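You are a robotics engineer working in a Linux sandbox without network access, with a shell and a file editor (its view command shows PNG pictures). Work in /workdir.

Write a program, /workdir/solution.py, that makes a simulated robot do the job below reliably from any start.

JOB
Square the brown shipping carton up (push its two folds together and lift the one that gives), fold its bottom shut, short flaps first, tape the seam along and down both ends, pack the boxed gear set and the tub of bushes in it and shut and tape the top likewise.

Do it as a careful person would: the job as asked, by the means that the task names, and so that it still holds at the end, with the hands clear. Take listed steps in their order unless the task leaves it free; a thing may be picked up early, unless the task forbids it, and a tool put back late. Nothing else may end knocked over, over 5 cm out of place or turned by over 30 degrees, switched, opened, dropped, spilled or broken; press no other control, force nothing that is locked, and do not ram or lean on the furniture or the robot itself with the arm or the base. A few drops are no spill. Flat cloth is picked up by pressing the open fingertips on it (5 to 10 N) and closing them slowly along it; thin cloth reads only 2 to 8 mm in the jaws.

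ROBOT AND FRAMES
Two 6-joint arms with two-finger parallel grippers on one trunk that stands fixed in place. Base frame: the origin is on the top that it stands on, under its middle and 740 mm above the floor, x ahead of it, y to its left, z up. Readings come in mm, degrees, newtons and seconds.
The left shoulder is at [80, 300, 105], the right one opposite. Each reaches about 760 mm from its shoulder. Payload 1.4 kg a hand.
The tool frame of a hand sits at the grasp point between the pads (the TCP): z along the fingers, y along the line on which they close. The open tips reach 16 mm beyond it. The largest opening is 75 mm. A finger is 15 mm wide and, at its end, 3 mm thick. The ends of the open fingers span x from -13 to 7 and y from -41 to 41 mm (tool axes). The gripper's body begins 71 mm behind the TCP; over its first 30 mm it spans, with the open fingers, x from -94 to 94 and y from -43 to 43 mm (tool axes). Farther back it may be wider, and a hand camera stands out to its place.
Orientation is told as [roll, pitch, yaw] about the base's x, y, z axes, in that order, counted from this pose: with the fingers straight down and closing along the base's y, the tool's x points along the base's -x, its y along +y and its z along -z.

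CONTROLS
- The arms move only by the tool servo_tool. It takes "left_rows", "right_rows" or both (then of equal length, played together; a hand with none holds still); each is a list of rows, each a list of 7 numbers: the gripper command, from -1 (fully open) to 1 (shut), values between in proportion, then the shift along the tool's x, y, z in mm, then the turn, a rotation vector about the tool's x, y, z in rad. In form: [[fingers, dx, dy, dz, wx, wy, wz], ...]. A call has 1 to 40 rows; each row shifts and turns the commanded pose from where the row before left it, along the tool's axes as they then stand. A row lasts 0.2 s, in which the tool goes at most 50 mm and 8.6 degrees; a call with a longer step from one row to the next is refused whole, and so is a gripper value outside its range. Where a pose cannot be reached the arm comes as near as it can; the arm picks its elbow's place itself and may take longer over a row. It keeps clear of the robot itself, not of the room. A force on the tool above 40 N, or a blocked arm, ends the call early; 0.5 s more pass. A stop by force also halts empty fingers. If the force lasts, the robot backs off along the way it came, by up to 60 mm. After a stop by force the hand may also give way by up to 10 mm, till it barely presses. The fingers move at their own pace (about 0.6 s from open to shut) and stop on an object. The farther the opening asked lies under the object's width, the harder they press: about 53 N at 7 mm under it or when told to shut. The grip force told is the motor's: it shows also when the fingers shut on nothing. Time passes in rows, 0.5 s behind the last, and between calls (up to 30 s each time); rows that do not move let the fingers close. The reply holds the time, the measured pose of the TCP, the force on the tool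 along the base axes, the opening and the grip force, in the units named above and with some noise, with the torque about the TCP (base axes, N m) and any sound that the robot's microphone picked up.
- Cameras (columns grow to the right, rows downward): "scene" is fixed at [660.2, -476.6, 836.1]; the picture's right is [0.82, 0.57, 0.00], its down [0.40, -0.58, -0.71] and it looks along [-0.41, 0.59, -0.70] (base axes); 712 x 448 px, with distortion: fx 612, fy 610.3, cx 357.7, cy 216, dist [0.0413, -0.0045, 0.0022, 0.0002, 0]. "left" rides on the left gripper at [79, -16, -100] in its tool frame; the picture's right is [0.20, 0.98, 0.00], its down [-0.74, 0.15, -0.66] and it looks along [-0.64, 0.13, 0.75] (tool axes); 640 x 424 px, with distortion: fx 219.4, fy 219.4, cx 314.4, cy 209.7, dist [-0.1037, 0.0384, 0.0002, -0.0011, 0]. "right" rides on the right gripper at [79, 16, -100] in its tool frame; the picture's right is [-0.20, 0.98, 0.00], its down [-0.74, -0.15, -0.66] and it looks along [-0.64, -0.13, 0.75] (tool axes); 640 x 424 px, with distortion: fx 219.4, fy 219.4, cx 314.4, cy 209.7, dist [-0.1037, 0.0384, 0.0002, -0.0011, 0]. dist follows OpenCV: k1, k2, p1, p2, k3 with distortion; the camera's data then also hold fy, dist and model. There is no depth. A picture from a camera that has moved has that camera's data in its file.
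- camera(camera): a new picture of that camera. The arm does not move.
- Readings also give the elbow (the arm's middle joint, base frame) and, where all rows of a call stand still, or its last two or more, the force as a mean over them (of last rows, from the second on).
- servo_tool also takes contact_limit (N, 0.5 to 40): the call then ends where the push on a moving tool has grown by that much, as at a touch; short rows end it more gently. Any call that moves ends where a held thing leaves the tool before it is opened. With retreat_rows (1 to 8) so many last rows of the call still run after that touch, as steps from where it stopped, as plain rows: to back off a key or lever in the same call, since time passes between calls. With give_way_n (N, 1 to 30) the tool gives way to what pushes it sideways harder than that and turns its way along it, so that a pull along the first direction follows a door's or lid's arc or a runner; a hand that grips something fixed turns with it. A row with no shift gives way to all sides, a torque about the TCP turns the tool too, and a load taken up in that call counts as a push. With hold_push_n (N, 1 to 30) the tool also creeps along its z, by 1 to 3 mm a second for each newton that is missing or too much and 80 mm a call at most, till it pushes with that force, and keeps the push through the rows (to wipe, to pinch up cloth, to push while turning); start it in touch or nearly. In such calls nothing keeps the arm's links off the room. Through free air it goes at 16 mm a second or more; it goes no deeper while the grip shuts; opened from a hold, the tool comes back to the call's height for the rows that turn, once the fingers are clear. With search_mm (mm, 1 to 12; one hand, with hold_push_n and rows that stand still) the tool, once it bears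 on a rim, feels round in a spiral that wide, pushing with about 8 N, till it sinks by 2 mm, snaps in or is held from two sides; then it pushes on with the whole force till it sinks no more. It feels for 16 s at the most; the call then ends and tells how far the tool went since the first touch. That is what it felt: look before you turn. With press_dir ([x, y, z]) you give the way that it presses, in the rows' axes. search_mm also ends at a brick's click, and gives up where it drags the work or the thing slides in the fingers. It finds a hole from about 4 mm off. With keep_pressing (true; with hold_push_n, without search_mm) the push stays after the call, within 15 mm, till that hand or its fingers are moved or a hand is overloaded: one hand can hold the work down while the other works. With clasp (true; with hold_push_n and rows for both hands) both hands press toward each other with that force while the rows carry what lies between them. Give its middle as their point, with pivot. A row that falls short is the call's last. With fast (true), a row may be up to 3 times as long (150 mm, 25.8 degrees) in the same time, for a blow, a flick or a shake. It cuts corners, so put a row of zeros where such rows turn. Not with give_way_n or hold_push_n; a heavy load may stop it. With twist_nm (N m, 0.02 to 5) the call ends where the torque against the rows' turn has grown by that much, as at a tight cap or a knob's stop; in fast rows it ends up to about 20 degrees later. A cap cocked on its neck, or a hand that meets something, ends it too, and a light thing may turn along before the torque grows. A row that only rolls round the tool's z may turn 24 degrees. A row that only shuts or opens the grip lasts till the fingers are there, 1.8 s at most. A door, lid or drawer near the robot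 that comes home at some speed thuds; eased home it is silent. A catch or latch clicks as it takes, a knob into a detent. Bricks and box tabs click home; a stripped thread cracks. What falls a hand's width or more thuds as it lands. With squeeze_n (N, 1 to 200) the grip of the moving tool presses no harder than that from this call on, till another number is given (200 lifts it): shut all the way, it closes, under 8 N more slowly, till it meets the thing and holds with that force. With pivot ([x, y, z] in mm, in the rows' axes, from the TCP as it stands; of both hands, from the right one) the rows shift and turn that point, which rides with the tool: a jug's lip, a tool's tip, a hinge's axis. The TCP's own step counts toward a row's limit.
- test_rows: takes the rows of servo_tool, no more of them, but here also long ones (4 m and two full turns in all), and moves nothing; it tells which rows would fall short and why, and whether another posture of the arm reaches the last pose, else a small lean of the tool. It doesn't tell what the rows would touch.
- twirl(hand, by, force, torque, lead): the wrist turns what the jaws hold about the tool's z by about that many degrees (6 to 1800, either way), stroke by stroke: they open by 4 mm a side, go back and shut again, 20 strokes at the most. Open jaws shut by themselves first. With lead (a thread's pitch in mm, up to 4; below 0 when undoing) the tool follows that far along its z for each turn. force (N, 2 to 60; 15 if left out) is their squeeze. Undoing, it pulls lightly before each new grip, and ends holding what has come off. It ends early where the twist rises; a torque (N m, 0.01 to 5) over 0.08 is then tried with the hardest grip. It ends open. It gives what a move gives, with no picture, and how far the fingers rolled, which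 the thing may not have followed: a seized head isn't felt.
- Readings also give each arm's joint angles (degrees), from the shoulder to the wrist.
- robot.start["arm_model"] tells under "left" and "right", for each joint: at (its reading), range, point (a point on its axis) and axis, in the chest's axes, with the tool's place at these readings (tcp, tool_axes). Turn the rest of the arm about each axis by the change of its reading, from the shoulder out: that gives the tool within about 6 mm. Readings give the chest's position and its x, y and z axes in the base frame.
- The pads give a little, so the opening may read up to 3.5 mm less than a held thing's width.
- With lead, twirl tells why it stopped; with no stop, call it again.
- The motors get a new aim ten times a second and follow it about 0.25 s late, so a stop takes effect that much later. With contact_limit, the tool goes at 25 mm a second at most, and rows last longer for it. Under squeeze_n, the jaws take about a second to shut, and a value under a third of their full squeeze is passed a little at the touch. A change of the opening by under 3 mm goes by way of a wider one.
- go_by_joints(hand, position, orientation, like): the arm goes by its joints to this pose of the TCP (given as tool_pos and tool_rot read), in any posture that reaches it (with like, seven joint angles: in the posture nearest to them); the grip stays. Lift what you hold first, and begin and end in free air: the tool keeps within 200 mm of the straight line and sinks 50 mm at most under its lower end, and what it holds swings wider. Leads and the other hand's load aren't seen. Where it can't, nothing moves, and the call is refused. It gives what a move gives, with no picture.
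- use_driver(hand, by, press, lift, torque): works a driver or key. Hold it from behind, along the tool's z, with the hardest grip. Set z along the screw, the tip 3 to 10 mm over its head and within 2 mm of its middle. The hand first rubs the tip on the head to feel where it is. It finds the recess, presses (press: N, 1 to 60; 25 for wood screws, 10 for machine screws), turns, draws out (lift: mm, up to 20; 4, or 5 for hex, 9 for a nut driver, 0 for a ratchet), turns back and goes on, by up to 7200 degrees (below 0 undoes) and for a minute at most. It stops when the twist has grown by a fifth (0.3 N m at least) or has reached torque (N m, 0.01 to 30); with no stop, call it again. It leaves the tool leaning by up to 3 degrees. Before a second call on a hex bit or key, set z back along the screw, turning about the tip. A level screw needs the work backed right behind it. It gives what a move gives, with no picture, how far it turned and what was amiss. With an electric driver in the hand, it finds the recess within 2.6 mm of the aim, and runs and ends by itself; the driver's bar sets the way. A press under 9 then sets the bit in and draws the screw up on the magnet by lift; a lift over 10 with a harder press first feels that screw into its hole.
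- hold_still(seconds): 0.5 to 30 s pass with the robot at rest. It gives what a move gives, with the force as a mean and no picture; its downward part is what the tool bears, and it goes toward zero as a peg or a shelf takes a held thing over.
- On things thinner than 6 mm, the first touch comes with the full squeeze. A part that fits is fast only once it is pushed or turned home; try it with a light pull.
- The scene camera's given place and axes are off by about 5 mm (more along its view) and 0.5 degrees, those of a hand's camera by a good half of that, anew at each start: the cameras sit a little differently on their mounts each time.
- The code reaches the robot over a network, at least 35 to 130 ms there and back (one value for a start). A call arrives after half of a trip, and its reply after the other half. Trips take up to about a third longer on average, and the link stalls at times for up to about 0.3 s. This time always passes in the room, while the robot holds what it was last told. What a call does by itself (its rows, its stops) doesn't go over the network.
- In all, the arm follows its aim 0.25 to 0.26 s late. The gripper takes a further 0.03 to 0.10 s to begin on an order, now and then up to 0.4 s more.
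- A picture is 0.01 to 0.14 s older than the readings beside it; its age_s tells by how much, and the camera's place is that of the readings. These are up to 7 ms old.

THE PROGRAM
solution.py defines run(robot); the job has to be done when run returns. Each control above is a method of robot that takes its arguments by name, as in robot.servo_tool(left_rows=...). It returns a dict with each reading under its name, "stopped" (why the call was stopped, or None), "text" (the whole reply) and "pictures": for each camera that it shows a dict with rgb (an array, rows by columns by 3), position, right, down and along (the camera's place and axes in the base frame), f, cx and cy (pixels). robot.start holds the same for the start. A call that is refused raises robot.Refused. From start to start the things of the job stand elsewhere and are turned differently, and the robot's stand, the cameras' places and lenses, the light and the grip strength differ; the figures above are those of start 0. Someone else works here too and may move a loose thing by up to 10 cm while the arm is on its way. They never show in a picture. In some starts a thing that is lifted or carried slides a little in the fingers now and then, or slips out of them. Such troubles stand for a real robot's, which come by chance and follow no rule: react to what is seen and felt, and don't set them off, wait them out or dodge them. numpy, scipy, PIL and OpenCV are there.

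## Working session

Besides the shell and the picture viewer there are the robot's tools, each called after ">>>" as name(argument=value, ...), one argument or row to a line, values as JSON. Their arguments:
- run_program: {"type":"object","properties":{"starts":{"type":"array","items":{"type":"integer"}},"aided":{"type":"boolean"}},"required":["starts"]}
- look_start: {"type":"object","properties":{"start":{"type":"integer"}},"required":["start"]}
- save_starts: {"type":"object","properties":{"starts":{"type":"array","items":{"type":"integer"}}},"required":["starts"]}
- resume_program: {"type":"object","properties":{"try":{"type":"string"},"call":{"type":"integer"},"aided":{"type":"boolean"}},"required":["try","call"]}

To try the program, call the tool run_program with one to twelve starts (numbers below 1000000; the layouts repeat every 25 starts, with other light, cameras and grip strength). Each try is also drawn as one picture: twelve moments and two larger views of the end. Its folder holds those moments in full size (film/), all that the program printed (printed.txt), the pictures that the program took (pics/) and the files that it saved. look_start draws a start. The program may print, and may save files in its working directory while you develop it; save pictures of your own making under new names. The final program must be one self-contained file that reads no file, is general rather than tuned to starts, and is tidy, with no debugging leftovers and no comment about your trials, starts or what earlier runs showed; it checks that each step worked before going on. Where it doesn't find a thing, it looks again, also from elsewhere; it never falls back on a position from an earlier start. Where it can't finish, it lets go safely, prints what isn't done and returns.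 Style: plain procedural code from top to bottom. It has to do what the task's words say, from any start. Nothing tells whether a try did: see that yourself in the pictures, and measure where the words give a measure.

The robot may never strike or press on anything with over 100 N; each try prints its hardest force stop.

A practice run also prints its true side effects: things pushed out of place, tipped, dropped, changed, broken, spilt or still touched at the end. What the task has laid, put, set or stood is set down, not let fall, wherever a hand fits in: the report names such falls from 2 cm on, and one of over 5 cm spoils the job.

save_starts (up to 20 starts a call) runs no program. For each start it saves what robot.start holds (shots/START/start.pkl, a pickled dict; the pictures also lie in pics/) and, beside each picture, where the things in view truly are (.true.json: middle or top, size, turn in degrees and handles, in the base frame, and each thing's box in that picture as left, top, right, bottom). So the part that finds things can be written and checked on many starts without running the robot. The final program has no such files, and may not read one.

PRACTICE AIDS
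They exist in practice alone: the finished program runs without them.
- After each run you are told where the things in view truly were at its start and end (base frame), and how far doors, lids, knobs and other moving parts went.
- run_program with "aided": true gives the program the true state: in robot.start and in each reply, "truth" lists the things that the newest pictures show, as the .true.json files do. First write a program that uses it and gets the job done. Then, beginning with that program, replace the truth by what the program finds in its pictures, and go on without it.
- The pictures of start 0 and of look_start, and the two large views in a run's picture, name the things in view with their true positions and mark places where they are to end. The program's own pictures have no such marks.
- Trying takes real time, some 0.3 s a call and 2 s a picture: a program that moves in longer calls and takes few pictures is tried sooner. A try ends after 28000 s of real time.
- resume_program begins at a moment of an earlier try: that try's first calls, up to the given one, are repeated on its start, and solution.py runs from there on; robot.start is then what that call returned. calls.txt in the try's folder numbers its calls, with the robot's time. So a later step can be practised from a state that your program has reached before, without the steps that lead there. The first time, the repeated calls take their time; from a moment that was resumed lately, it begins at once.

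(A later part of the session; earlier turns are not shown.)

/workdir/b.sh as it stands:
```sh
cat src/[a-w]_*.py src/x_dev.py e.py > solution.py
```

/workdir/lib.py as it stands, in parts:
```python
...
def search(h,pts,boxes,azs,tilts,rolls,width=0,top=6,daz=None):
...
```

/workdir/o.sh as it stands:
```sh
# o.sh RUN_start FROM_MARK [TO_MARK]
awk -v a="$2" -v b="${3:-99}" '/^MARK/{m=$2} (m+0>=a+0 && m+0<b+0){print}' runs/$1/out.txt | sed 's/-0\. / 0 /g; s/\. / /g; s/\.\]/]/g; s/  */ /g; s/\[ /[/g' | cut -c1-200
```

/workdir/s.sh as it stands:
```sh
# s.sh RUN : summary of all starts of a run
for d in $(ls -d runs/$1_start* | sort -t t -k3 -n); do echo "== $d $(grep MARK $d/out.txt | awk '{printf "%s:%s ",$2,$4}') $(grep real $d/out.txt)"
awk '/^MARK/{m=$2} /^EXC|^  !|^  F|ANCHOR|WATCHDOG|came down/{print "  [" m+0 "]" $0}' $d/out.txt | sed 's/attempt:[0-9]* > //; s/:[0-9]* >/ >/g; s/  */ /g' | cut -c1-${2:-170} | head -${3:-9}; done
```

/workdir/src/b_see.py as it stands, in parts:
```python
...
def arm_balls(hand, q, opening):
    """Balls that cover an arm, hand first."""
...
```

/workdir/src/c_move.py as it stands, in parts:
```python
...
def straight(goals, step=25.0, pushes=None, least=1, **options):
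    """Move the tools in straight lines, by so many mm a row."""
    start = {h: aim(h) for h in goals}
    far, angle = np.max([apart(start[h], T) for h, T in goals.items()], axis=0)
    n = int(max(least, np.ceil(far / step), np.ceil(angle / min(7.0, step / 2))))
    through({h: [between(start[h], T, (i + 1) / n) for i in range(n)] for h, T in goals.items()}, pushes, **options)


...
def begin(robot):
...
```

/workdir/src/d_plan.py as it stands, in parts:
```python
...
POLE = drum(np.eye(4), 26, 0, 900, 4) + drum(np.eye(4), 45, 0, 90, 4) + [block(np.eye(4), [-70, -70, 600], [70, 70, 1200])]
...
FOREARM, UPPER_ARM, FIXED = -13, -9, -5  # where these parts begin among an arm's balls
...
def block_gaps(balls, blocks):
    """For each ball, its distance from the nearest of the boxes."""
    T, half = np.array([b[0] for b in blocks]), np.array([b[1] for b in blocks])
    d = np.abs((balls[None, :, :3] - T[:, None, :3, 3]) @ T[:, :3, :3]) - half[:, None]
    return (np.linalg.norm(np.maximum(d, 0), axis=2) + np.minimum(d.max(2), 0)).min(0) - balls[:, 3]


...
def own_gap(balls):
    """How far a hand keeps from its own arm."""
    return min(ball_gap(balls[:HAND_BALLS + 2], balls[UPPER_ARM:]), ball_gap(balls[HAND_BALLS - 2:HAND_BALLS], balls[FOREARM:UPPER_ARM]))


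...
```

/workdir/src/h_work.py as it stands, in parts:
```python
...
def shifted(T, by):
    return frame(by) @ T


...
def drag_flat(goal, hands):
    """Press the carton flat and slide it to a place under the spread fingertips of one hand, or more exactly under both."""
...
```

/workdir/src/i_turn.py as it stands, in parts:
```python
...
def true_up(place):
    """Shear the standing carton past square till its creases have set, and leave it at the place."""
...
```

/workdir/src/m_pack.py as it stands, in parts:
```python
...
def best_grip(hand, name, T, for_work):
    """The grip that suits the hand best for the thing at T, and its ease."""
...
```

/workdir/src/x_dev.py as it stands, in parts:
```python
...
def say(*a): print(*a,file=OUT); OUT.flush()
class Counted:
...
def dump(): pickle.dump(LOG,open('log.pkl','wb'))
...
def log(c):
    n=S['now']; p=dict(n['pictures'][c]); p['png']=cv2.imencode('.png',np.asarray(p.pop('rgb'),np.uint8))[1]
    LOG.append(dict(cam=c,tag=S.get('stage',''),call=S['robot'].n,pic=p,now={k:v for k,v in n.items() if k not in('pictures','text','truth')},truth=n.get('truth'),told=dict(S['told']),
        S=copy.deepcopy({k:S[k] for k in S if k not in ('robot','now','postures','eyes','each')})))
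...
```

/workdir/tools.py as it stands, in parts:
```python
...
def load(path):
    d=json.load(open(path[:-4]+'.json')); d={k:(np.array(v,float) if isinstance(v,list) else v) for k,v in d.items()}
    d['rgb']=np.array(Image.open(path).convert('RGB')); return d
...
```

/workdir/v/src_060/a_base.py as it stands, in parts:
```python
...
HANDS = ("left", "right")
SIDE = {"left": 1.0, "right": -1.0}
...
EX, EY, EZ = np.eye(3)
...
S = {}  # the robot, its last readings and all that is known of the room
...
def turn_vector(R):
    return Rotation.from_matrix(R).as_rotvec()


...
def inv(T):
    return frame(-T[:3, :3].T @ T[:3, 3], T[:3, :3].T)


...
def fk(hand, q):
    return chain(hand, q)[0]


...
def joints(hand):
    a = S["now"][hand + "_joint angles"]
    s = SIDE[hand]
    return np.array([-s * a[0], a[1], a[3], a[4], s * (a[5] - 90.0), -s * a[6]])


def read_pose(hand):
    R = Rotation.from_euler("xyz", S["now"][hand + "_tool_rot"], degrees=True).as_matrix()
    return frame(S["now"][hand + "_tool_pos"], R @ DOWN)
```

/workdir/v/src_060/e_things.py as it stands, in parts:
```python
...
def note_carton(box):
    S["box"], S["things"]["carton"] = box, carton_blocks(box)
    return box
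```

>>> run_program(
  starts=[26,28,30,37,42,46,47],
  aided=true,
)

```text
start 26: the program ran to its end; ended at 1347 s after 671 calls; force stops 0; side effects: none; picture: runs/084_start26/film.png
truly, at the start (base frame, mm): boxed gear set middle [315.0, -166.0, 18.0], turned -68.0 degrees; brown shipping carton inside top [261.0, 84.0, 79.0], turned 84.0 degrees; tub of bushes middle [173.0, -105.0, 19.0], turned 152.0 degrees; brown shipping carton right bottom flap middle [321.0, 259.0, 4.0], turned to -0.0 degrees (shut 90.0, open 0.0); brown shipping carton back bottom flap middle [322.0, 229.0, 11.0], turned to 0.0 degrees (shut 90.0, open 0.0); brown shipping carton right wall middle [239.0, 268.0, 4.0], turned to 2.0 degrees (shut 90.0, open 0.0); brown shipping carton back wall middle [236.0, 238.0, 11.0], turned to 178.0 degrees (shut 90.0, open 0.0); blue plug middle [325.0, -444.0, 7.0], turned -90.0 degrees; blue plug middle [325.0, -496.0, 7.0], turned -90.0 degrees; brown shipping carton front bottom flap middle [305.0, 80.0, 2.0], turned to 0.0 degrees (shut 90.0, open 0.0); brown shipping carton right top flap middle [157.0, 277.0, 4.0], turned to -0.0 degrees (shut 90.0, open 0.0); brown shipping carton back top flap middle [150.0, 247.0, 11.0], turned to 0.0 degrees (shut 90.0, open 0.0); brown shipping carton left bottom flap middle [298.0, 50.0, 8.0], turned to 0.0 degrees (shut 90.0, open 0.0); blue motor lead middle [201.0, -470.0, 3.0]; brown shipping carton left wall middle [216.0, 59.0, 8.0], turned to 2.0 degrees (shut 90.0, open 0.0); brown shipping carton front top flap middle [133.0, 99.0, 2.0], turned to 0.0 degrees (shut 90.0, open 0.0)
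truly, at the end (base frame, mm): brown shipping carton middle [186.0, 151.0, 50.0], turned 43.0 degrees; brown shipping carton right top flap middle [286.0, 141.0, 94.0], turned to 90.0 degrees (shut 90.0, open 0.0); brown shipping carton right wall middle [315.0, 166.0, 50.0], turned to 91.6 degrees (shut 90.0, open 0.0); blue plug middle [325.0, -444.0, 7.0], turned -90.0 degrees; brown shipping carton front top flap middle [212.0, 123.0, 98.0], turned to 90.3 degrees (shut 90.0, open 0.0); brown shipping carton back top flap middle [261.0, 64.0, 98.0], turned to 90.3 degrees (shut 90.0, open 0.0); blue plug middle [325.0, -496.0, 7.0], turned -90.0 degrees; blue motor lead middle [201.0, -470.0, 3.0]; brown shipping carton back wall middle [287.0, 36.0, 50.0], turned to 88.4 degrees (shut 90.0, open 0.0); brown shipping carton left wall middle [158.0, 21.0, 50.0], turned to 91.6 degrees (shut 90.0, open 0.0)
truly, parts that move: brown shipping carton right bottom flap turns from 90 (shut) to 0 (open) degrees: -0 at the start, -0 to 149.5 on the way, 89.7 at the end; brown shipping carton back bottom flap turns from 90 (shut) to 0 (open) degrees: 0 at the start, -1.5 to 90.4 on the way, 90 at the end; brown shipping carton right wall turns from 90 (shut) to 0 (open) degrees: 2 at the start, 2 to 135 on the way, 91.6 at the end; brown shipping carton back wall turns from 90 (shut) to 0 (open) degrees: 178 at the start, 45 to 178 on the way, 88.4 at the end; brown shipping carton front bottom flap turns from 90 (shut) to 0 (open) degrees: 0 at the start, -1.5 to 90.3 on the way, 90 at the end; brown shipping carton right top flap turns from 90 (shut) to 0 (open) degrees: -0 at the start, -0 to 127.1 on the way, 90 at the end; brown shipping carton back top flap turns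 from 90 (shut) to 0 (open) degrees: 0 at the start, -3 to 90.3 on the way, 90.3 at the end; brown shipping carton left bottom flap turns from 90 (shut) to 0 (open) degrees: 0 at the start, 0 to 149.9 on the way, 89.7 at the end
Could not tape the top: the tape does not lie along the seam and down both ends

start 28: the program ran to its end; ended at 1424 s after 728 calls; force stops 0; side effects: none; picture: runs/084_start28/film.png
truly, at the start (base frame, mm): brown shipping carton middle [215.0, 140.0, 2.0], turned 90.0 degrees; boxed gear set middle [272.0, -36.0, 18.0], turned -97.0 degrees; brown shipping carton inside top [257.0, 140.0, 79.0], turned 90.0 degrees; tub of bushes middle [354.0, -42.0, 19.0], turned 71.0 degrees; brown shipping carton back bottom flap middle [301.0, 290.0, 11.0], turned to 0.0 degrees (shut 90.0, open 0.0); blue plug middle [325.0, -444.0, 7.0], turned -90.0 degrees; brown shipping carton back wall middle [215.0, 290.0, 11.0], turned to 178.0 degrees (shut 90.0, open 0.0); brown shipping carton front bottom flap middle [301.0, 140.0, 2.0], turned to 0.0 degrees (shut 90.0, open 0.0); brown shipping carton left bottom flap middle [297.0, 110.0, 8.0], turned to 0.0 degrees (shut 90.0, open 0.0); blue plug middle [325.0, -496.0, 7.0], turned -90.0 degrees; brown shipping carton left wall middle [215.0, 110.0, 8.0], turned to 2.0 degrees (shut 90.0, open 0.0); brown shipping carton back top flap middle [129.0, 290.0, 11.0], turned to 0.0 degrees (shut 90.0, open 0.0); blue motor lead middle [201.0, -470.0, 3.0]; brown shipping carton front top flap middle [129.0, 140.0, 2.0], turned to 0.0 degrees (shut 90.0, open 0.0); brown shipping carton left top flap middle [133.0, 110.0, 8.0], turned to 0.0 degrees (shut 90.0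, open 0.0); red tape gun middle [186.0, 541.0, 29.0], turned -170.0 degrees
truly, at the end (base frame, mm): brown shipping carton middle [202.0, 148.0, 50.0], turned 38.0 degrees; brown shipping carton right top flap middle [307.0, 131.0, 94.0], turned to 90.0 degrees (shut 90.0, open 0.0); brown shipping carton right wall middle [336.0, 156.0, 50.0], turned to 87.6 degrees (shut 90.0, open 0.0); blue plug middle [325.0, -444.0, 7.0], turned -90.0 degrees; brown shipping carton front top flap middle [226.0, 118.0, 98.0], turned to 90.3 degrees (shut 90.0, open 0.0); blue plug middle [325.0, -496.0, 7.0], turned -90.0 degrees; brown shipping carton back top flap middle [278.0, 61.0, 98.0], turned to 90.3 degrees (shut 90.0, open 0.0); blue motor lead middle [201.0, -470.0, 3.0]; brown shipping carton back wall middle [302.0, 31.0, 50.0], turned to 92.4 degrees (shut 90.0, open 0.0); brown shipping carton back bottom flap middle [278.0, 61.0, 2.0], turned to 90.0 degrees (shut 90.0, open 0.0); brown shipping carton left top flap middle [197.0, 48.0, 94.0], turned to 90.0 degrees (shut 90.0, open 0.0); red tape gun middle [181.0, 562.0, 29.0], turned -171.0 degrees; brown shipping carton left wall middle [168.0, 23.0, 50.0], turned to 87.6 degrees (shut 90.0, open 0.0)
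truly, parts that move: brown shipping carton back bottom flap turns from 90 (shut) to 0 (open) degrees: 0 at the start, -1.5 to 90.3 on the way, 90 at the end; brown shipping carton back wall turns from 90 (shut) to 0 (open) degrees: 178 at the start, 45 to 178 on the way, 92.4 at the end; brown shipping carton front bottom flap turns from 90 (shut) to 0 (open) degrees: 0 at the start, -1.5 to 90.3 on the way, 89.9 at the end; brown shipping carton left bottom flap turns from 90 (shut) to 0 (open) degrees: 0 at the start, 0 to 152.6 on the way, 89.7 at the end; brown shipping carton left wall turns from 90 (shut) to 0 (open) degrees: 2 at the start, 2 to 135 on the way, 87.6 at the end; brown shipping carton back top flap turns from 90 (shut) to 0 (open) degrees: 0 at the start, -1.2 to 90.3 on the way, 90.3 at the end; brown shipping carton front top flap turns from 90 (shut) to 0 (open) degrees: 0 at the start, -0.5 to 90.3 on the way, 90.3 at the end; brown shipping carton left top flap turns from 90 (shut) to 0 (open) degrees: 0 at the start, 0 to 129 on the way, 90 at the end
Could not tape the bottom: the tape does not lie along the seam and down both ends
Could not pack the tub: the tub is not seen in the carton
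Could not pack the tub: the tub is not to be seen

start 30: the program ran to its end; ended at 269 s after 145 calls; force stops 0; side effects: none; picture: runs/084_start30/film.png
truly, at the start (base frame, mm): brown shipping carton middle [153.0, -117.0, 2.0], turned -109.0 degrees; boxed gear set middle [87.0, 91.0, 18.0], turned 99.0 degrees; brown shipping carton inside top [114.0, -103.0, 79.0], turned -109.0 degrees; tub of bushes middle [185.0, 147.0, 19.0], turned 144.0 degrees; brown shipping carton back top flap middle [187.0, -286.0, 11.0], turned to 0.0 degrees (shut 90.0, open 0.0); carton leaflet middle [447.0, -184.0, 133.0], turned -92.0 degrees; brown shipping carton front top flap middle [235.0, -144.0, 2.0], turned to 0.0 degrees (shut 90.0, open 0.0); brown shipping carton left top flap middle [241.0, -115.0, 8.0], turned to 0.0 degrees (shut 90.0, open 0.0); brown shipping carton back wall middle [105.0, -259.0, 11.0], turned to 178.0 degrees (shut 90.0, open 0.0); red tape gun middle [254.0, -521.0, 29.0], turned -8.0 degrees; brown shipping carton left wall middle [163.0, -88.0, 8.0], turned to 2.0 degrees (shut 90.0, open 0.0); brown shipping carton back bottom flap middle [24.0, -231.0, 11.0], turned to 0.0 degrees (shut 90.0, open 0.0); brown shipping carton front bottom flap middle [72.0, -89.0, 2.0], turned to 0.0 degrees (shut 90.0, open 0.0); brown shipping carton left bottom flap middle [85.0, -62.0, 8.0], turned to 0.0 degrees (shut 90.0, open 0.0); blue motor lead middle [149.0, 520.0, 3.0]
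truly, at the end (base frame, mm): brown shipping carton middle [153.0, -117.0, 2.0], turned -109.0 degrees; boxed gear set middle [451.0, 186.0, 18.0], turned -179.0 degrees; brown shipping carton inside top [114.0, -103.0, 79.0], turned -109.0 degrees; tub of bushes middle [392.0, 304.0, 19.0], turned 144.0 degrees; red tape gun middle [254.0, -521.0, 29.0], turned -8.0 degrees; brown shipping carton right top flap middle [174.0, -314.0, 4.0], turned to -0.0 degrees (shut 90.0, open 0.0); brown shipping carton back top flap middle [187.0, -286.0, 11.0], turned to 0.0 degrees (shut 90.0, open 0.0); brown shipping carton left top flap middle [241.0, -115.0, 8.0], turned to 0.0 degrees (shut 90.0, open 0.0); brown shipping carton left wall middle [163.0, -88.0, 8.0], turned to 2.0 degrees (shut 90.0, open 0.0); brown shipping carton front top flap middle [235.0, -144.0, 2.0], turned to 0.0 degrees (shut 90.0, open 0.0); brown shipping carton left bottom flap middle [85.0, -62.0, 8.0], turned to 0.0 degrees (shut 90.0, open 0.0); brown shipping carton front bottom flap middle [72.0, -89.0, 2.0], turned to 0.0 degrees (shut 90.0, open 0.0); brown shipping carton right wall middle [96.0, -287.0, 4.0], turned to 2.0 degrees (shut 90.0, open 0.0); brown shipping carton back wall middle [105.0, -259.0, 11.0], turned to 178.0 degrees (shut 90.0, open 0.0); carton leaflet middle [447.0, -184.0, 133.0], turned -92.0 degrees; brown shipping carton back bottom flap middle [24.0, -231.0, 11.0], turned to 0.0 degrees (shut 90.0, open 0.0)
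truly, parts that move: brown shipping carton back top flap turns from 90 (shut) to 0 (open) degrees: 0 at the start, 0 to 0 on the way, 0 at the end; brown shipping carton front top flap turns from 90 (shut) to 0 (open) degrees: 0 at the start, 0 to 0 on the way, 0 at the end; brown shipping carton left top flap turns from 90 (shut) to 0 (open) degrees: 0 at the start, 0 to 0 on the way, 0 at the end; brown shipping carton back wall turns from 90 (shut) to 0 (open) degrees: 178 at the start, 178 to 178 on the way, 178 at the end; brown shipping carton left wall turns from 90 (shut) to 0 (open) degrees: 2 at the start, 2 to 2 on the way, 2 at the end; brown shipping carton back bottom flap turns from 90 (shut) to 0 (open) degrees: 0 at the start, 0 to 0 on the way, 0 at the end; brown shipping carton front bottom flap turns from 90 (shut) to 0 (open) degrees: 0 at the start, 0 to 0 on the way, 0 at the end; brown shipping carton left bottom flap turns from 90 (shut) to 0 (open) degrees: 0 at the start, 0 to 0 on the way, 0 at the end
Could not square the carton up: the robot stopped short (out of reach)
Could not square the carton up: the robot stopped short (out of reach)
Could not square the carton up: the robot stopped short (out of reach)

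start 37: the program ran to its end; ended at 967 s after 563 calls; force stops 0; side effects: none; picture: runs/084_start37/film.png
truly, at the start (base frame, mm): boxed gear set middle [111.0, 97.0, 18.0], turned 78.0 degrees; brown shipping carton inside top [82.0, -107.0, 79.0], turned -90.0 degrees; tub of bushes middle [216.0, 163.0, 19.0], turned -137.0 degrees; brown shipping carton back top flap middle [211.0, -256.0, 11.0], turned to 0.0 degrees (shut 90.0, open 0.0); brown shipping carton right top flap middle [208.0, -286.0, 4.0], turned to -0.0 degrees (shut 90.0, open 0.0); carton leaflet middle [502.0, -91.0, 133.0], turned -93.0 degrees; brown shipping carton front top flap middle [210.0, -106.0, 2.0], turned to 0.0 degrees (shut 90.0, open 0.0); red tape gun middle [152.0, -465.0, 29.0], turned -4.0 degrees; brown shipping carton back wall middle [125.0, -257.0, 11.0], turned to 178.0 degrees (shut 90.0, open 0.0); brown shipping carton right wall middle [125.0, -287.0, 4.0], turned to 2.0 degrees (shut 90.0, open 0.0); brown shipping carton left top flap middle [206.0, -76.0, 8.0], turned to 0.0 degrees (shut 90.0, open 0.0); blue motor lead middle [149.0, 520.0, 3.0]; brown shipping carton left wall middle [124.0, -77.0, 8.0], turned to 2.0 degrees (shut 90.0, open 0.0); brown shipping carton right bottom flap middle [43.0, -287.0, 4.0], turned to -0.0 degrees (shut 90.0, open 0.0); brown shipping carton back bottom flap middle [39.0, -257.0, 11.0], turned to 0.0 degrees (shut 90.0, open 0.0); brown shipping carton front bottom flap middle [38.0, -107.0, 2.0], turned to 0.0 degrees (shut 90.0, open 0.0)
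truly, at the end (base frame, mm): brown shipping carton middle [310.0, 76.0, 50.0], turned -95.0 degrees; boxed gear set middle [387.0, 314.0, 18.0], turned 117.0 degrees; tub of bushes middle [491.0, 369.0, 19.0], turned -137.0 degrees; brown shipping carton left top flap middle [247.0, 185.0, 136.0], turned to 1.0 degrees (shut 90.0, open 0.0); brown shipping carton right top flap middle [229.0, -28.0, 136.0], turned to -0.0 degrees (shut 90.0, open 0.0); brown shipping carton front top flap middle [315.0, 75.0, 136.0], turned to -0.1 degrees (shut 90.0, open 0.0); brown shipping carton back top flap middle [162.0, 82.0, 144.0], turned to 1.1 degrees (shut 90.0, open 0.0); brown shipping carton left wall middle [243.0, 186.0, 54.0], turned to 87.5 degrees (shut 90.0, open 0.0); brown shipping carton right wall middle [224.0, -27.0, 54.0], turned to 87.5 degrees (shut 90.0, open 0.0); brown shipping carton back wall middle [157.0, 83.0, 58.0], turned to 92.5 degrees (shut 90.0, open 0.0); brown shipping carton left bottom flap middle [238.0, 148.0, 10.0], turned to 89.6 degrees (shut 90.0, open 0.0); brown shipping carton right bottom flap middle [223.0, 11.0, 10.0], turned to 89.6 degrees (shut 90.0, open 0.0); brown shipping carton front bottom flap middle [269.0, 79.0, 2.0], turned to 87.2 degrees (shut 90.0, open 0.0); brown shipping carton back bottom flap middle [192.0, 80.0, 6.0], turned to 86.8 degrees (shut 90.0, open 0.0); carton leaflet middle [502.0, -91.0, 133.0], turned -93.0 degrees; blue motor lead middle [149.0, 520.0, 3.0]
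truly, parts that move: brown shipping carton back top flap turns from 90 (shut) to 0 (open) degrees: 0 at the start, -0.1 to 2.1 on the way, 1.1 at the end; brown shipping carton right top flap turns from 90 (shut) to 0 (open) degrees: -0 at the start, -0 to -0 on the way, -0 at the end; brown shipping carton front top flap turns from 90 (shut) to 0 (open) degrees: 0 at the start, -1.3 to 1 on the way, -0.1 at the end; brown shipping carton back wall turns from 90 (shut) to 0 (open) degrees: 178 at the start, 45 to 178 on the way, 92.5 at the end; brown shipping carton right wall turns from 90 (shut) to 0 (open) degrees: 2 at the start, 2 to 135 on the way, 87.5 at the end; brown shipping carton left top flap turns from 90 (shut) to 0 (open) degrees: 0 at the start, 0 to 2.4 on the way, 1 at the end; brown shipping carton left wall turns from 90 (shut) to 0 (open) degrees: 2 at the start, 2 to 135 on the way, 87.5 at the end; brown shipping carton right bottom flap turns from 90 (shut) to 0 (open) degrees: -0 at the start, -0 to 151.8 on the way, 89.6 at the end
Could not fold the bottom shut: the carton is not seen as it should be
Could not let go: the carton is not seen as it should be
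Could not tape the bottom: the gun does not stay in the fingers
Could not turn the carton over: the carton is not seen as it should be
Could not let go: the carton is not seen as it should be
Could not turn the carton over: the carton is not seen as it should be
Could not let go: the carton is not seen as it should be
Could not turn the carton over: the carton is not seen as it should be
Could not let go: the carton is not seen as it should be

start 42: the program ran to its end; ended at 893 s after 441 calls; force stops 0; side effects: none; picture: runs/084_start42/film.png
truly, at the start (base frame, mm): boxed gear set middle [181.0, -52.0, 18.0], turned -67.0 degrees; brown shipping carton inside top [213.0, 166.0, 79.0], turned 89.0 degrees; tub of bushes middle [62.0, -145.0, 19.0], turned 7.0 degrees; brown shipping carton back bottom flap middle [261.0, 315.0, 11.0], turned to 0.0 degrees (shut 90.0, open 0.0); brown shipping carton front bottom flap middle [257.0, 165.0, 2.0], turned to 0.0 degrees (shut 90.0, open 0.0); brown shipping carton left bottom flap middle [252.0, 135.0, 8.0], turned to 0.0 degrees (shut 90.0, open 0.0); brown shipping carton back wall middle [174.0, 317.0, 11.0], turned to 178.0 degrees (shut 90.0, open 0.0); blue plug middle [225.0, -444.0, 7.0], turned -90.0 degrees; blue plug middle [225.0, -496.0, 7.0], turned -90.0 degrees; brown shipping carton left wall middle [170.0, 137.0, 8.0], turned to 2.0 degrees (shut 90.0, open 0.0); brown shipping carton back top flap middle [88.0, 319.0, 11.0], turned to 0.0 degrees (shut 90.0, open 0.0); brown shipping carton front top flap middle [84.0, 169.0, 2.0], turned to 0.0 degrees (shut 90.0, open 0.0); brown shipping carton left top flap middle [87.0, 139.0, 8.0], turned to 0.0 degrees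 (shut 90.0, open 0.0)
truly, at the end (base frame, mm): brown shipping carton middle [161.0, 171.0, 50.0], turned 42.0 degrees; boxed gear set middle [255.0, 120.0, 25.0], turned 44.0 degrees; brown shipping carton inside top [212.0, 114.0, 8.0], turned 42.0 degrees; tub of bushes middle [61.0, -158.0, 19.0], turned 0.0 degrees; brown shipping carton right top flap middle [294.0, 187.0, 132.0], turned to 0.0 degrees (shut 90.0, open 0.0); brown shipping carton left top flap middle [135.0, 44.0, 132.0], turned to 0.2 degrees (shut 90.0, open 0.0); brown shipping carton back top flap middle [268.0, 60.0, 136.0], turned to 0.4 degrees (shut 90.0, open 0.0); brown shipping carton front top flap middle [161.0, 171.0, 136.0], turned to 0.2 degrees (shut 90.0, open 0.0); brown shipping carton right wall middle [294.0, 187.0, 50.0], turned to 87.7 degrees (shut 90.0, open 0.0); brown shipping carton left wall middle [135.0, 44.0, 50.0], turned to 87.7 degrees (shut 90.0, open 0.0); brown shipping carton back wall middle [268.0, 60.0, 50.0], turned to 92.3 degrees (shut 90.0, open 0.0); brown shipping carton right bottom flap middle [267.0, 160.0, 6.0], turned to 89.8 degrees (shut 90.0, open 0.0); brown shipping carton left bottom flap middle [162.0, 71.0, 6.0], turned to 89.8 degrees (shut 90.0, open 0.0); brown shipping carton front bottom flap middle [187.0, 142.0, 2.0], turned to 90.1 degrees (shut 90.0, open 0.0); blue plug middle [225.0, -444.0, 7.0], turned -90.0 degrees
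truly, parts that move: brown shipping carton back bottom flap turns from 90 (shut) to 0 (open) degrees: 0 at the start, -1.5 to 90.3 on the way, 90.1 at the end; brown shipping carton front bottom flap turns from 90 (shut) to 0 (open) degrees: 0 at the start, -1.4 to 90.3 on the way, 90.1 at the end; brown shipping carton left bottom flap turns from 90 (shut) to 0 (open) degrees: 0 at the start, 0 to 150.1 on the way, 89.8 at the end; brown shipping carton back wall turns from 90 (shut) to 0 (open) degrees: 178 at the start, 45 to 178 on the way, 92.3 at the end; brown shipping carton left wall turns from 90 (shut) to 0 (open) degrees: 2 at the start, 2 to 135 on the way, 87.7 at the end; brown shipping carton back top flap turns from 90 (shut) to 0 (open) degrees: 0 at the start, -3.7 to 1.5 on the way, 0.4 at the end; brown shipping carton front top flap turns from 90 (shut) to 0 (open) degrees: 0 at the start, -0.4 to 5.8 on the way, 0.2 at the end; brown shipping carton left top flap turns from 90 (shut) to 0 (open) degrees: 0 at the start, 0 to 0.2 on the way, 0.2 at the end
Could not pack the tub: the robot stopped short (out of reach)
Could not pack the tub: the robot stopped short (out of reach)
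Could not pack the tub: the robot stopped short (out of reach)

start 46: the program did not end by itself; ended at 1780 s after 895 calls; force stops 0; side effects: order gun is still touched; picture: runs/084_start46/film.png
truly, at the start (base frame, mm): brown shipping carton middle [185.0, 135.0, 2.0], turned 67.0 degrees; boxed gear set middle [170.0, -103.0, 18.0], turned -115.0 degrees; brown shipping carton inside top [224.0, 119.0, 79.0], turned 67.0 degrees; tub of bushes middle [239.0, -238.0, 19.0], turned 83.0 degrees; brown shipping carton back bottom flap middle [323.0, 240.0, 11.0], turned to 0.0 degrees (shut 90.0, open 0.0); brown shipping carton back wall middle [243.0, 273.0, 11.0], turned to 178.0 degrees (shut 90.0, open 0.0); brown shipping carton back top flap middle [163.0, 307.0, 11.0], turned to 0.0 degrees (shut 90.0, open 0.0); blue plug middle [275.0, -494.0, 7.0], turned -90.0 degrees; brown shipping carton front bottom flap middle [265.0, 102.0, 2.0], turned to 0.0 degrees (shut 90.0, open 0.0); brown shipping carton left bottom flap middle [250.0, 75.0, 8.0], turned to 0.0 degrees (shut 90.0, open 0.0); blue plug middle [275.0, -546.0, 7.0], turned -90.0 degrees; brown shipping carton left wall middle [174.0, 107.0, 8.0], turned to 2.0 degrees (shut 90.0, open 0.0); brown shipping carton front top flap middle [106.0, 168.0, 2.0], turned to 0.0 degrees (shut 90.0, open 0.0); red tape gun middle [159.0, 515.0, 29.0], turned -179.0 degrees; blue motor lead middle [151.0, -520.0, 3.0]; brown shipping carton left top flap middle [98.0, 139.0, 8.0], turned to 0.0 degrees (shut 90.0, open 0.0)
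truly, at the end (base frame, mm): brown shipping carton middle [205.0, 150.0, 50.0], turned 36.0 degrees; red tape gun middle [154.0, 518.0, 94.0], turned 178.0 degrees; blue plug middle [275.0, -494.0, 7.0], turned -90.0 degrees; blue plug middle [275.0, -546.0, 7.0], turned -90.0 degrees; brown shipping carton back wall middle [301.0, 29.0, 50.0], turned to 92.3 degrees (shut 90.0, open 0.0); brown shipping carton back top flap middle [278.0, 60.0, 98.0], turned to 90.3 degrees (shut 90.0, open 0.0); brown shipping carton left top flap middle [197.0, 50.0, 94.0], turned to 90.0 degrees (shut 90.0, open 0.0); brown shipping carton right wall middle [339.0, 152.0, 50.0], turned to 87.7 degrees (shut 90.0, open 0.0); brown shipping carton left wall middle [167.0, 26.0, 50.0], turned to 87.7 degrees (shut 90.0, open 0.0); brown shipping carton front top flap middle [228.0, 119.0, 98.0], turned to 90.3 degrees (shut 90.0, open 0.0); brown shipping carton right top flap middle [309.0, 129.0, 94.0], turned to 90.0 degrees (shut 90.0, open 0.0); carton leaflet middle [-164.0, 279.0, 133.0], turned 102.0 degrees
truly, parts that move: brown shipping carton back bottom flap turns from 90 (shut) to 0 (open) degrees: 0 at the start, -1.5 to 90.3 on the way, 90 at the end; brown shipping carton back wall turns from 90 (shut) to 0 (open) degrees: 178 at the start, 45 to 178 on the way, 92.3 at the end; brown shipping carton back top flap turns from 90 (shut) to 0 (open) degrees: 0 at the start, -0.5 to 90.3 on the way, 90.3 at the end; brown shipping carton front bottom flap turns from 90 (shut) to 0 (open) degrees: 0 at the start, -1.5 to 90.4 on the way, 90 at the end; brown shipping carton left bottom flap turns from 90 (shut) to 0 (open) degrees: 0 at the start, 0 to 151.6 on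 the way, 89.7 at the end; brown shipping carton left wall turns from 90 (shut) to 0 (open) degrees: 2 at the start, 2 to 135 on the way, 87.7 at the end; brown shipping carton front top flap turns from 90 (shut) to 0 (open) degrees: 0 at the start, -2.9 to 90.3 on the way, 90.3 at the end; brown shipping carton left top flap turns from 90 (shut) to 0 (open) degrees: 0 at the start, 0 to 128.9 on the way, 90 at the end
Could not tape the bottom: the tape does not lie along the seam and down both ends
Could not tape the bottom: the tape does not lie along the seam and down both ends
Could not pack the tub: the tub is not seen in the carton
Could not pack the tub: the tub is not to be seen
Could not tape the top: the tape does not lie along the seam and down both ends

start 47: the program ran to its end; ended at 495 s after 253 calls; force stops 0; side effects: none; picture: runs/084_start47/film.png
truly, at the start (base frame, mm): brown shipping carton middle [149.0, -34.0, 2.0], turned -113.0 degrees; boxed gear set middle [222.0, 213.0, 18.0], turned 153.0 degrees; brown shipping carton inside top [111.0, -17.0, 79.0], turned -113.0 degrees; tub of bushes middle [8.0, 124.0, 19.0], turned 116.0 degrees; red tape gun middle [290.0, -381.0, 29.0], turned -2.0 degrees; carton leaflet middle [441.0, 65.0, 133.0], turned -87.0 degrees; brown shipping carton back top flap middle [170.0, -206.0, 11.0], turned to 0.0 degrees (shut 90.0, open 0.0); brown shipping carton front top flap middle [229.0, -68.0, 2.0], turned to 0.0 degrees (shut 90.0, open 0.0); brown shipping carton left top flap middle [237.0, -39.0, 8.0], turned to 0.0 degrees (shut 90.0, open 0.0); brown shipping carton back wall middle [90.0, -172.0, 11.0], turned to 178.0 degrees (shut 90.0, open 0.0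); brown shipping carton left wall middle [161.0, -6.0, 8.0], turned to 2.0 degrees (shut 90.0, open 0.0); brown shipping carton right wall middle [78.0, -199.0, 4.0], turned to 2.0 degrees (shut 90.0, open 0.0); brown shipping carton left bottom flap middle [85.0, 26.0, 8.0], turned to 0.0 degrees (shut 90.0, open 0.0); blue motor lead middle [149.0, 620.0, 3.0]; brown shipping carton front bottom flap middle [70.0, 0.0, 2.0], turned to 0.0 degrees (shut 90.0, open 0.0); blue plug middle [25.0, 594.0, 7.0], turned 90.0 degrees
truly, at the end (base frame, mm): brown shipping carton middle [108.0, 92.0, 124.0], turned -73.0 degrees; boxed gear set middle [347.0, 461.0, 18.0], turned 119.0 degrees; tub of bushes middle [8.0, 124.0, 19.0], turned 116.0 degrees; brown shipping carton right bottom flap middle [216.0, -16.0, 206.0], turned to 1.2 degrees (shut 90.0, open 0.0); brown shipping carton back bottom flap middle [261.0, 78.0, 210.0], turned to 0.6 degrees (shut 90.0, open 0.0); brown shipping carton left bottom flap middle [154.0, 188.0, 206.0], turned to -1.1 degrees (shut 90.0, open 0.0); brown shipping carton back wall middle [261.0, 78.0, 124.0], turned to 113.1 degrees (shut 90.0, open 0.0); brown shipping carton left wall middle [154.0, 187.0, 124.0], turned to 66.9 degrees (shut 90.0, open 0.0); brown shipping carton right wall middle [216.0, -17.0, 124.0], turned to 66.9 degrees (shut 90.0, open 0.0); brown shipping carton front bottom flap middle [109.0, 92.0, 210.0], turned to 0.9 degrees (shut 90.0, open 0.0); brown shipping carton left top flap middle [153.0, 186.0, 42.0], turned to 1.2 degrees (shut 90.0, open 0.0); brown shipping carton back top flap middle [261.0, 78.0, 38.0], turned to 0.0 degrees (shut 90.0, open 0.0); carton leaflet middle [441.0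, 65.0, 133.0], turned -87.0 degrees; brown shipping carton right top flap middle [216.0, -17.0, 42.0], turned to 0.0 degrees (shut 90.0, open 0.0); brown shipping carton front top flap middle [109.0, 92.0, 38.0], turned to 0.6 degrees (shut 90.0, open 0.0); red tape gun middle [290.0, -381.0, 29.0], turned -2.0 degrees
truly, parts that move: brown shipping carton back top flap turns from 90 (shut) to 0 (open) degrees: 0 at the start, 0 to 0 on the way, 0 at the end; brown shipping carton front top flap turns from 90 (shut) to 0 (open) degrees: 0 at the start, 0 to 0.6 on the way, 0.6 at the end; brown shipping carton left top flap turns from 90 (shut) to 0 (open) degrees: 0 at the start, 0 to 2.3 on the way, 1.2 at the end; brown shipping carton back wall turns from 90 (shut) to 0 (open) degrees: 178 at the start, 45 to 178 on the way, 113.1 at the end; brown shipping carton left wall turns from 90 (shut) to 0 (open) degrees: 2 at the start, 2 to 135 on the way, 66.9 at the end; brown shipping carton right wall turns from 90 (shut) to 0 (open) degrees: 2 at the start, 2 to 135 on the way, 66.9 at the end; brown shipping carton left bottom flap turns from 90 (shut) to 0 (open) degrees: 0 at the start, -1.8 to 0 on the way, -1.1 at the end; brown shipping carton front bottom flap turns from 90 (shut) to 0 (open) degrees: 0 at the start, 0 to 2.7 on the way, 0.9 at the end
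Could not fold the bottom shut: the robot stopped short (out of reach)
Could not fold the bottom shut: the robot stopped short (out of reach)
Could not fold the bottom shut: the robot stopped short (out of reach)
```

```bash
cd /workdir; sh s.sh 084
```

```text
== runs/084_start26 1:52 2:88 3:170 4:242 5:319 6:379 7:412 8:442 9:496 10:668  real 1988 cpu 62 MB 408
 [9]EXC Trouble('the tape does not lie along the seam and down both ends') tape:2410
== runs/084_start28 1:53 2:90 3:175 4:252 5:420 6:468 7:505 8:589 9:638 10:725  real 2237 cpu 66 MB 410
 [4]ANCHOR right [ 0.1 -2. 3.7 -3. 0.8 -0.5]
 [4]EXC Trouble('the tape does not lie along the seam and down both ends') tape:2410
 [6]ANCHOR right [ 0. 1.7 -5.4 0.6 0.3 0.3]
 [7]EXC Trouble('the tub is not seen in the carton') pack:2282
 [7]EXC Trouble('the tub is not to be seen') pack > pick > hover_over > seek:1186
== runs/084_start30 1:53 2:87  real 379 cpu 31 MB 402
 [2] ! 95 ["left hand out of reach, approached as far as the arm can: row 2 (row 2: the arm would meet the robot's body; short by 4.0 mm and 0.0 degrees)"]
 [2]EXC Trouble('the robot stopped short (out of reach)') square > drag_flat > straight > through > through > follow > send:361
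 [2] ! 114 ["left hand out of reach, approached as far as the arm can: row 3 (row 3: the arm would meet the robot's body; short by 7.0 mm and 0.0 degrees)"]
 [2]EXC Trouble('the robot stopped short (out of reach)') square > drag_flat > straight > through > through > follow > send:361
 [2] ! 134 ["left hand out of reach, approached as far as the arm can: row 2 (row 2: the arm would meet the robot's body; short by 3.0 mm and 0.0 degrees)"]
 [2]EXC Trouble('the robot stopped short (out of reach)') square > drag_flat > straight > through > through > follow > send:361
== runs/084_start37 1:53 2:87 3:168 4:253 5:464  real 1311 cpu 83 MB 403
 [3]EXC Trouble('the carton is not seen as it should be') fold_bottom > stand_carton > observe:1297
 [3]EXC Trouble('the carton is not seen as it should be') let_go > observe:1297
 [4]came down on it
 [4]came down on it
 [4]came down on it
 [4]came down on it
 [4]EXC Trouble('the gun does not stay in the fingers') tape > hand_to > pick:2146
 [4]came down on it
 [4]came down on it
== runs/084_start42 1:53 2:72 3:154 4:224 5:297 6:350 7:381  real 1126 cpu 51 MB 412
 [7] ! 393 ["left hand out of reach, approached as far as the arm can: row 1 (row 1: the arm would meet the robot's body; short by 4.0 mm and 0.0 degrees)"]
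 [7]EXC Trouble('the robot stopped short (out of reach)') pack > pick > straight > through > through > follow > send:361
 [7] ! 413 ["left hand out of reach, approached as far as the arm can: row 3 (row 3: the arm would meet the robot's body; short by 15.0 mm and 1.0 degrees)"]
 [7]EXC Trouble('the robot stopped short (out of reach)') pack > pick > straight > through > through > follow > send:361
 [7] ! 430 ["left hand out of reach, approached as far as the arm can: row 1 (row 1: the arm would meet the robot's body; short by 4.0 mm and 0.0 degrees)"]
 [7]EXC Trouble('the robot stopped short (out of reach)') pack > pick > straight > through > through > follow > send:361
== runs/084_start46 1:52 2:88 3:170 4:242 5:514 6:564 7:593 8:679 9:741  
 [4]EXC Trouble('the tape does not lie along the seam and down both ends') tape:2410
 [4]EXC Trouble('the tape does not lie along the seam and down both ends') tape:2410
 [4]ANCHOR right [-0.1 -2. 3.9 -2.9 0.2 -0.4]
 [7]EXC Trouble('the tub is not seen in the carton') pack:2282
 [7]EXC Trouble('the tub is not to be seen') pack > pick > hover_over > seek:1186
 [9]EXC Trouble('the tape does not lie along the seam and down both ends') tape:2410
 [9]WATCHDOG
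 [9] File "solution.py", line 2534 in bark
== runs/084_start47 1:52 2:66 3:192  real 661 cpu 35 MB 402
 [3] ! 218 ["left hand out of reach, approached as far as the arm can: row 15 (row 15: the arm would meet the robot's body; short by 6.0 mm and 3.0 degrees)"]
 [3]EXC Trouble('the robot stopped short (out of reach)') fold_bottom > fold_shut > true_up > clasp > travel > follow > send:361
 [3] ! 230 ["left hand out of reach, approached as far as the arm can: row 12 (row 12: the arm would meet the robot's body; short by 5.0 mm and 3.0 degrees)"]
 [3]EXC Trouble('the robot stopped short (out of reach)') fold_bottom > fold_shut > true_up > clasp > travel > follow > send:361
 [3] ! 242 ["left hand out of reach, approached as far as the arm can: row 12 (row 12: the arm would meet the robot's body; short by 6.0 mm and 3.0 degrees)"]
 [3]EXC Trouble('the robot stopped short (out of reach)') fold_bottom > fold_shut > true_up > clasp > travel > follow > send:361
```

```bash
cd /workdir && sh o.sh 084_start30 2 | head -8; sh o.sh 084_start42 7 | head -12; cat > t27.py <<'EOF'
from lib import *
import lib
class Stop(Exception): pass
def probe(run,k,call,fn,nsend):
    n,st=pickle.load(open(f'runs/{run}/state_{k}.pkl','rb')); S.update(st)
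    e=[e for e in pickle.load(open(f'runs/{run}/log.pkl','rb')) if e['call']<=call][-1]; S.update(e['S']); S['now']=e['now']
    c=[e['call']]
    def send(told,**o):
        c[0]+=1
        for h,qs in told.items():
            S['told'][h]=qs[-1]
            if h=='left':
                q=qs[-1]; B=arm_balls(h,q,S['jaws'][h]); g=block_gaps(B[:FIXED],POLE)
                print(c[0],len(qs),h,q.round(),fk(h,q)[:3,3].round(),'pole',g.min().round(),g.argmin(),B[g.argmin()].round(),'own',own_gap(B).round())
        if c[0]>=call+nsend: raise Stop
    lib.send=send; lib.joints=lambda h:S['aim'][h]; lib.say=lambda *a:None
    try: fn()
    except Stop: pass
probe('084_start30',2,95,lambda:drag_flat(shifted(S["bench"], -22 * EX), 1),0)
def f():
    g=best_grip('left','tub',S['tub'],True); print(g[1]); T=S['tub']@g[0]; straight({'left':shifted(T,34*EZ)}); straight({'left':T})
probe('084_start42',7,393,f,0)
def f():
    e=[e for e in pickle.load(open(f'runs/084_start47/log.pkl','rb'))][-1]; note_carton(e['S']['box']); true_up(S['stand'])
probe('084_start47',3,218,f,0)
EOF
python3 t27.py; grep -h "robot's body" runs/0[0-7]*/out.txt | wc -l
```

```text
MARK 2 call 87 t 182.4
 V 0.69 [110 -191 6] yaw -109 a 2 [0 0 0 0 1 0 0 -0] | err [-20 -3 -0] 0.7 -0.5 [0 0 0 0 1 0 0 0]
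 ! 95 ["left hand out of reach, approached as far as the arm can: row 2 (row 2: the arm would meet the robot's body; short by 4.0 mm and 0.0 degrees)"]
EXC Trouble('the robot stopped short (out of reach)') attempt:2465 > square:2335 > drag_flat:1348 > straight:393 > through:2570 > through:385 > follow:377 > send:361
 V 0.78 [108 -189 7] yaw -109 a 3 [-2 0 0 0 0 0 0 0] | err [-21 -1 1] 0.5 0.5 [-2 0 0 0 0 0 0 0]
 V 0.76 [110 -189 7] yaw -109 a 2 [0 0 0 0 0 0 0 -0] | err [-20 -1 0] 0.9 0.0 [0 0 0 0 0 0 0 0]
 ! 114 ["left hand out of reach, approached as far as the arm can: row 3 (row 3: the arm would meet the robot's body; short by 7.0 mm and 0.0 degrees)"]
EXC Trouble('the robot stopped short (out of reach)') attempt:2465 > square:2335 > drag_flat:1348 > straight:393 > through:2570 > through:385 > follow:377 > send:361
MARK 7 call 381 t 804.8
find tub [59.2 -160.3] 0 [-3.8 -3.4 0 ] 0.38 0.48
find tub [61.6 -158 ] 0 [-2.7 -2.7 0 ] 0.34 0.56
 ! 393 ["left hand out of reach, approached as far as the arm can: row 1 (row 1: the arm would meet the robot's body; short by 4.0 mm and 0.0 degrees)"]
EXC Trouble('the robot stopped short (out of reach)') attempt:2465 > pack:2278 > pick:2129 > straight:393 > through:2570 > through:385 > follow:377 > send:361
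 V 0.75 [215 119 51] yaw 42 a 89 [90 90 90 90 -3 2 1 -0] | err [0 4 0] 0.2 0.8 [0 0 0 0 -3 2 0 -1]
find tub [60.4 -158.9] 0 [-6.2 -5.9 0 ] 0.43 0.56
 ! 413 ["left hand out of reach, approached as far as the arm can: row 3 (row 3: the arm would meet the robot's body; short by 15.0 mm and 1.0 degrees)"]
EXC Trouble('the robot stopped short (out of reach)') attempt:2465 > pack:2278 > pick:2129 > straight:393 > through:2570 > through:385 > follow:377 > send:361
 V 0.74 [215 119 51] yaw 42 a 88 [90 90 90 90 -3 2 0 0] | err [0 3 0] 0.1 0.7 [0 0 0 0 -3 2 0 0]
find tub [61.8 -157.7] 0 [-3.6 -3.8 0 ] 0.41 0.62
 ! 430 ["left hand out of reach, approached as far as the arm can: row 1 (row 1: the arm would meet the robot's body; short by 4.0 mm and 0.0 degrees)"]
94 11 left [-82.  48.  51.  71.   1.  -5.] [ 128. -163.   58.] pole 42.0 38 [100.  29. 333.  35.] own 112.0
95 5 left [-82.  48.  60.  62.   1.  -5.] [ 127. -162.   19.] pole 41.0 38 [101.  22. 324.  35.] own 120.0
26.399251140969174
393 2 left [-83.  33.  81.  50. -34.  59.] [  54. -160.   51.] pole 35.0 37 [ 94.  23. 340.  35.] own 157.0
217 2 left [ -6. -14.  80.  83. -34. 104.] [337. 213. 322.] pole 226.0 35 [167. 289. 497.  35.] own 155.0
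218 19 left [ 18. -61. 137.  85. -40.  12.] [127. 217. 142.] pole 198.0 39 [-143.  234.  245.   50.] own -10.0
23
```

```bash
cd /workdir && cat > e.py <<'EOF'
def trial(robot):
    import re
    begin(Counted(robot)); R=np.random.default_rng(1); out=[]; t0=time.time()
    for n in range(4000):
        if len(out)>=70 or time.time()-t0>100: break
        h=HANDS[len(out)%2]
        q=R.uniform([-125,-10,40,0,-50,-100],[-55,70,130,80,50,100])*[SIDE[h],1,1,1,1,1]
        def g(q): return block_gaps(arm_balls(h,q,75)[:FIXED],POLE)
        way=[np.r_[-SIDE[h]*a,q[1:]] for a in np.arange(50,110,0.6)]
        G=np.array([g(w).min() for w in way])
        if G.min()>-5 or G[0]<70 or fk(h,q)[2,3]<10 or own_gap(arm_balls(h,q,75))<40: continue
        i=np.argmax(G<65); way=list(np.linspace(joints(h),way[i],7)[1:])+way[i+1:i+34]
        P=[read_pose(h)]+[fk(h,w) for w in way]
        rows=[[-1,*(inv(a)@b)[:3,3].tolist(),*turn_vector((inv(a)@b)[:3,:3]).tolist()] for a,b in zip(P,P[1:])]
        try: t=robot.test_rows(**{h+'_rows':rows})['text']
        except robot.Refused as e: say('ref',e); continue
        if len(out)<2: say(t[:500])
        m=re.search(r"rows? (\d+)",t); out.append((h,way,t))
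        if m:
            w=way[int(m[1])-1]; k=g(w).argmin(); say('R',h[0],m[1],'gap',round(g(w).min()),'ball',k,arm_balls(h,w,75)[k].round())
    pickle.dump(out,open('body.pkl','wb'))
EOF
sh b.sh
```

```text
(no output)
```

>>> run_program(
  starts=[30],
  aided=true,
)

```text
start 30: the program ran to its end; ended at 8 s after 70 calls; force stops 0; side effects: none; picture: runs/085_start30/film.png
truly, at the start (base frame, mm): brown shipping carton middle [153.0, -117.0, 2.0], turned -109.0 degrees; boxed gear set middle [87.0, 91.0, 18.0], turned 99.0 degrees; brown shipping carton inside top [114.0, -103.0, 79.0], turned -109.0 degrees; tub of bushes middle [185.0, 147.0, 19.0], turned 144.0 degrees; brown shipping carton back top flap middle [187.0, -286.0, 11.0], turned to 0.0 degrees (shut 90.0, open 0.0); carton leaflet middle [447.0, -184.0, 133.0], turned -92.0 degrees; brown shipping carton front top flap middle [235.0, -144.0, 2.0], turned to 0.0 degrees (shut 90.0, open 0.0); brown shipping carton left top flap middle [241.0, -115.0, 8.0], turned to 0.0 degrees (shut 90.0, open 0.0); brown shipping carton back wall middle [105.0, -259.0, 11.0], turned to 178.0 degrees (shut 90.0, open 0.0); red tape gun middle [254.0, -521.0, 29.0], turned -8.0 degrees; brown shipping carton left wall middle [163.0, -88.0, 8.0], turned to 2.0 degrees (shut 90.0, open 0.0); brown shipping carton back bottom flap middle [24.0, -231.0, 11.0], turned to 0.0 degrees (shut 90.0, open 0.0); brown shipping carton front bottom flap middle [72.0, -89.0, 2.0], turned to 0.0 degrees (shut 90.0, open 0.0); brown shipping carton left bottom flap middle [85.0, -62.0, 8.0], turned to 0.0 degrees (shut 90.0, open 0.0); blue motor lead middle [149.0, 520.0, 3.0]
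truly, at the end (base frame, mm): brown shipping carton middle [153.0, -117.0, 2.0], turned -109.0 degrees; boxed gear set middle [87.0, 91.0, 18.0], turned 99.0 degrees; brown shipping carton inside top [114.0, -103.0, 79.0], turned -109.0 degrees; tub of bushes middle [185.0, 147.0, 19.0], turned 144.0 degrees; brown shipping carton back top flap middle [187.0, -286.0, 11.0], turned to 0.0 degrees (shut 90.0, open 0.0); carton leaflet middle [447.0, -184.0, 133.0], turned -92.0 degrees; brown shipping carton front top flap middle [235.0, -144.0, 2.0], turned to 0.0 degrees (shut 90.0, open 0.0); brown shipping carton left top flap middle [241.0, -115.0, 8.0], turned to 0.0 degrees (shut 90.0, open 0.0); brown shipping carton back wall middle [105.0, -259.0, 11.0], turned to 178.0 degrees (shut 90.0, open 0.0); red tape gun middle [254.0, -521.0, 29.0], turned -8.0 degrees; brown shipping carton left wall middle [163.0, -88.0, 8.0], turned to 2.0 degrees (shut 90.0, open 0.0); brown shipping carton back bottom flap middle [24.0, -231.0, 11.0], turned to 0.0 degrees (shut 90.0, open 0.0); brown shipping carton front bottom flap middle [72.0, -89.0, 2.0], turned to 0.0 degrees (shut 90.0, open 0.0); brown shipping carton left bottom flap middle [85.0, -62.0, 8.0], turned to 0.0 degrees (shut 90.0, open 0.0); blue motor lead middle [149.0, 520.0, 3.0]
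truly, parts that move: brown shipping carton back top flap turns from 90 (shut) to 0 (open) degrees: 0 at the start, 0 to 0 on the way, 0 at the end; brown shipping carton front top flap turns from 90 (shut) to 0 (open) degrees: 0 at the start, 0 to 0 on the way, 0 at the end; brown shipping carton left top flap turns from 90 (shut) to 0 (open) degrees: 0 at the start, 0 to 0 on the way, 0 at the end; brown shipping carton back wall turns from 90 (shut) to 0 (open) degrees: 178 at the start, 178 to 178 on the way, 178 at the end; brown shipping carton left wall turns from 90 (shut) to 0 (open) degrees: 2 at the start, 2 to 2 on the way, 2 at the end; brown shipping carton back bottom flap turns from 90 (shut) to 0 (open) degrees: 0 at the start, 0 to 0 on the way, 0 at the end; brown shipping carton front bottom flap turns from 90 (shut) to 0 (open) degrees: 0 at the start, 0 to 0 on the way, 0 at the end; brown shipping carton left bottom flap turns from 90 (shut) to 0 (open) degrees: 0 at the start, 0 to 0 on the way, 0 at the end
```

```bash
cd /workdir && grep -v '^R' runs/085_start30/out.txt | cut -c1-300 | head; sh o.sh 085_start30 0 | grep '^R' | sort -k7 -n | sed 's/^R //; s/gap //; s/ball /b/' | paste - - - -
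```

```text
left hand would fall short: row 17, 18, 19, 20, 21, 22, 23, 24, 25, 26, 27, 28, 29, 30, 31, 32, 33, 34, 35, 36, 37, 38, 39 (row 17: the arm would meet the other arm; short by 6.0 mm and 1.0 degrees; another posture of the arm reaches the last pose)
every row is in reach
real 50 cpu 3 MB 91
l 32 -15 b19 [31 -27 88 13]	r 39 -36 b23 [14 0 218 26]	l 30 -12 b31 [50 -3 73 19]	l 38 -6 b31 [4 -42 103 19]
l 6 63 b31 [79 -72 402 19]	r 5 117 b31 [121 107 400 19]	r 5 118 b31 [108 121 355 19]	l 36 -29 b34 [32 -21 308 42]
l 36 -30 b34 [37 0 263 42]	r 6 62 b35 [122 -18 463 35]	l 12 47 b36 [105 30 436 35]	l 14 40 b36 [100 -1 363 35]
l 16 36 b36 [93 28 359 35]	l 17 32 b36 [91 21 348 35]	l 18 29 b36 [89 17 334 35]	l 6 65 b36 [124 24 422 35]
l 7 60 b36 [120 11 407 35]	l 8 58 b36 [118 6 392 35]	r 6 65 b36 [123 -25 425 35]	l 5 124 b37 [157 98 407 35]
r 24 9 b37 [69 6 318 35]	r 6 64 b37 [122 -31 382 35]	r 6 64 b37 [122 -32 344 35]	l 6 64 b38 [122 30 320 35]
l 6 65 b38 [119 43 344 35]	l 5 114 b39 [146 121 313 50]	l 5 118 b39 [137 137 327 50]	r 5 116 b39 [143 -128 318 50]
r 6 64 b39 [132 -50 232 50]	r 6 65 b39 [115 -81 284 50]		
```

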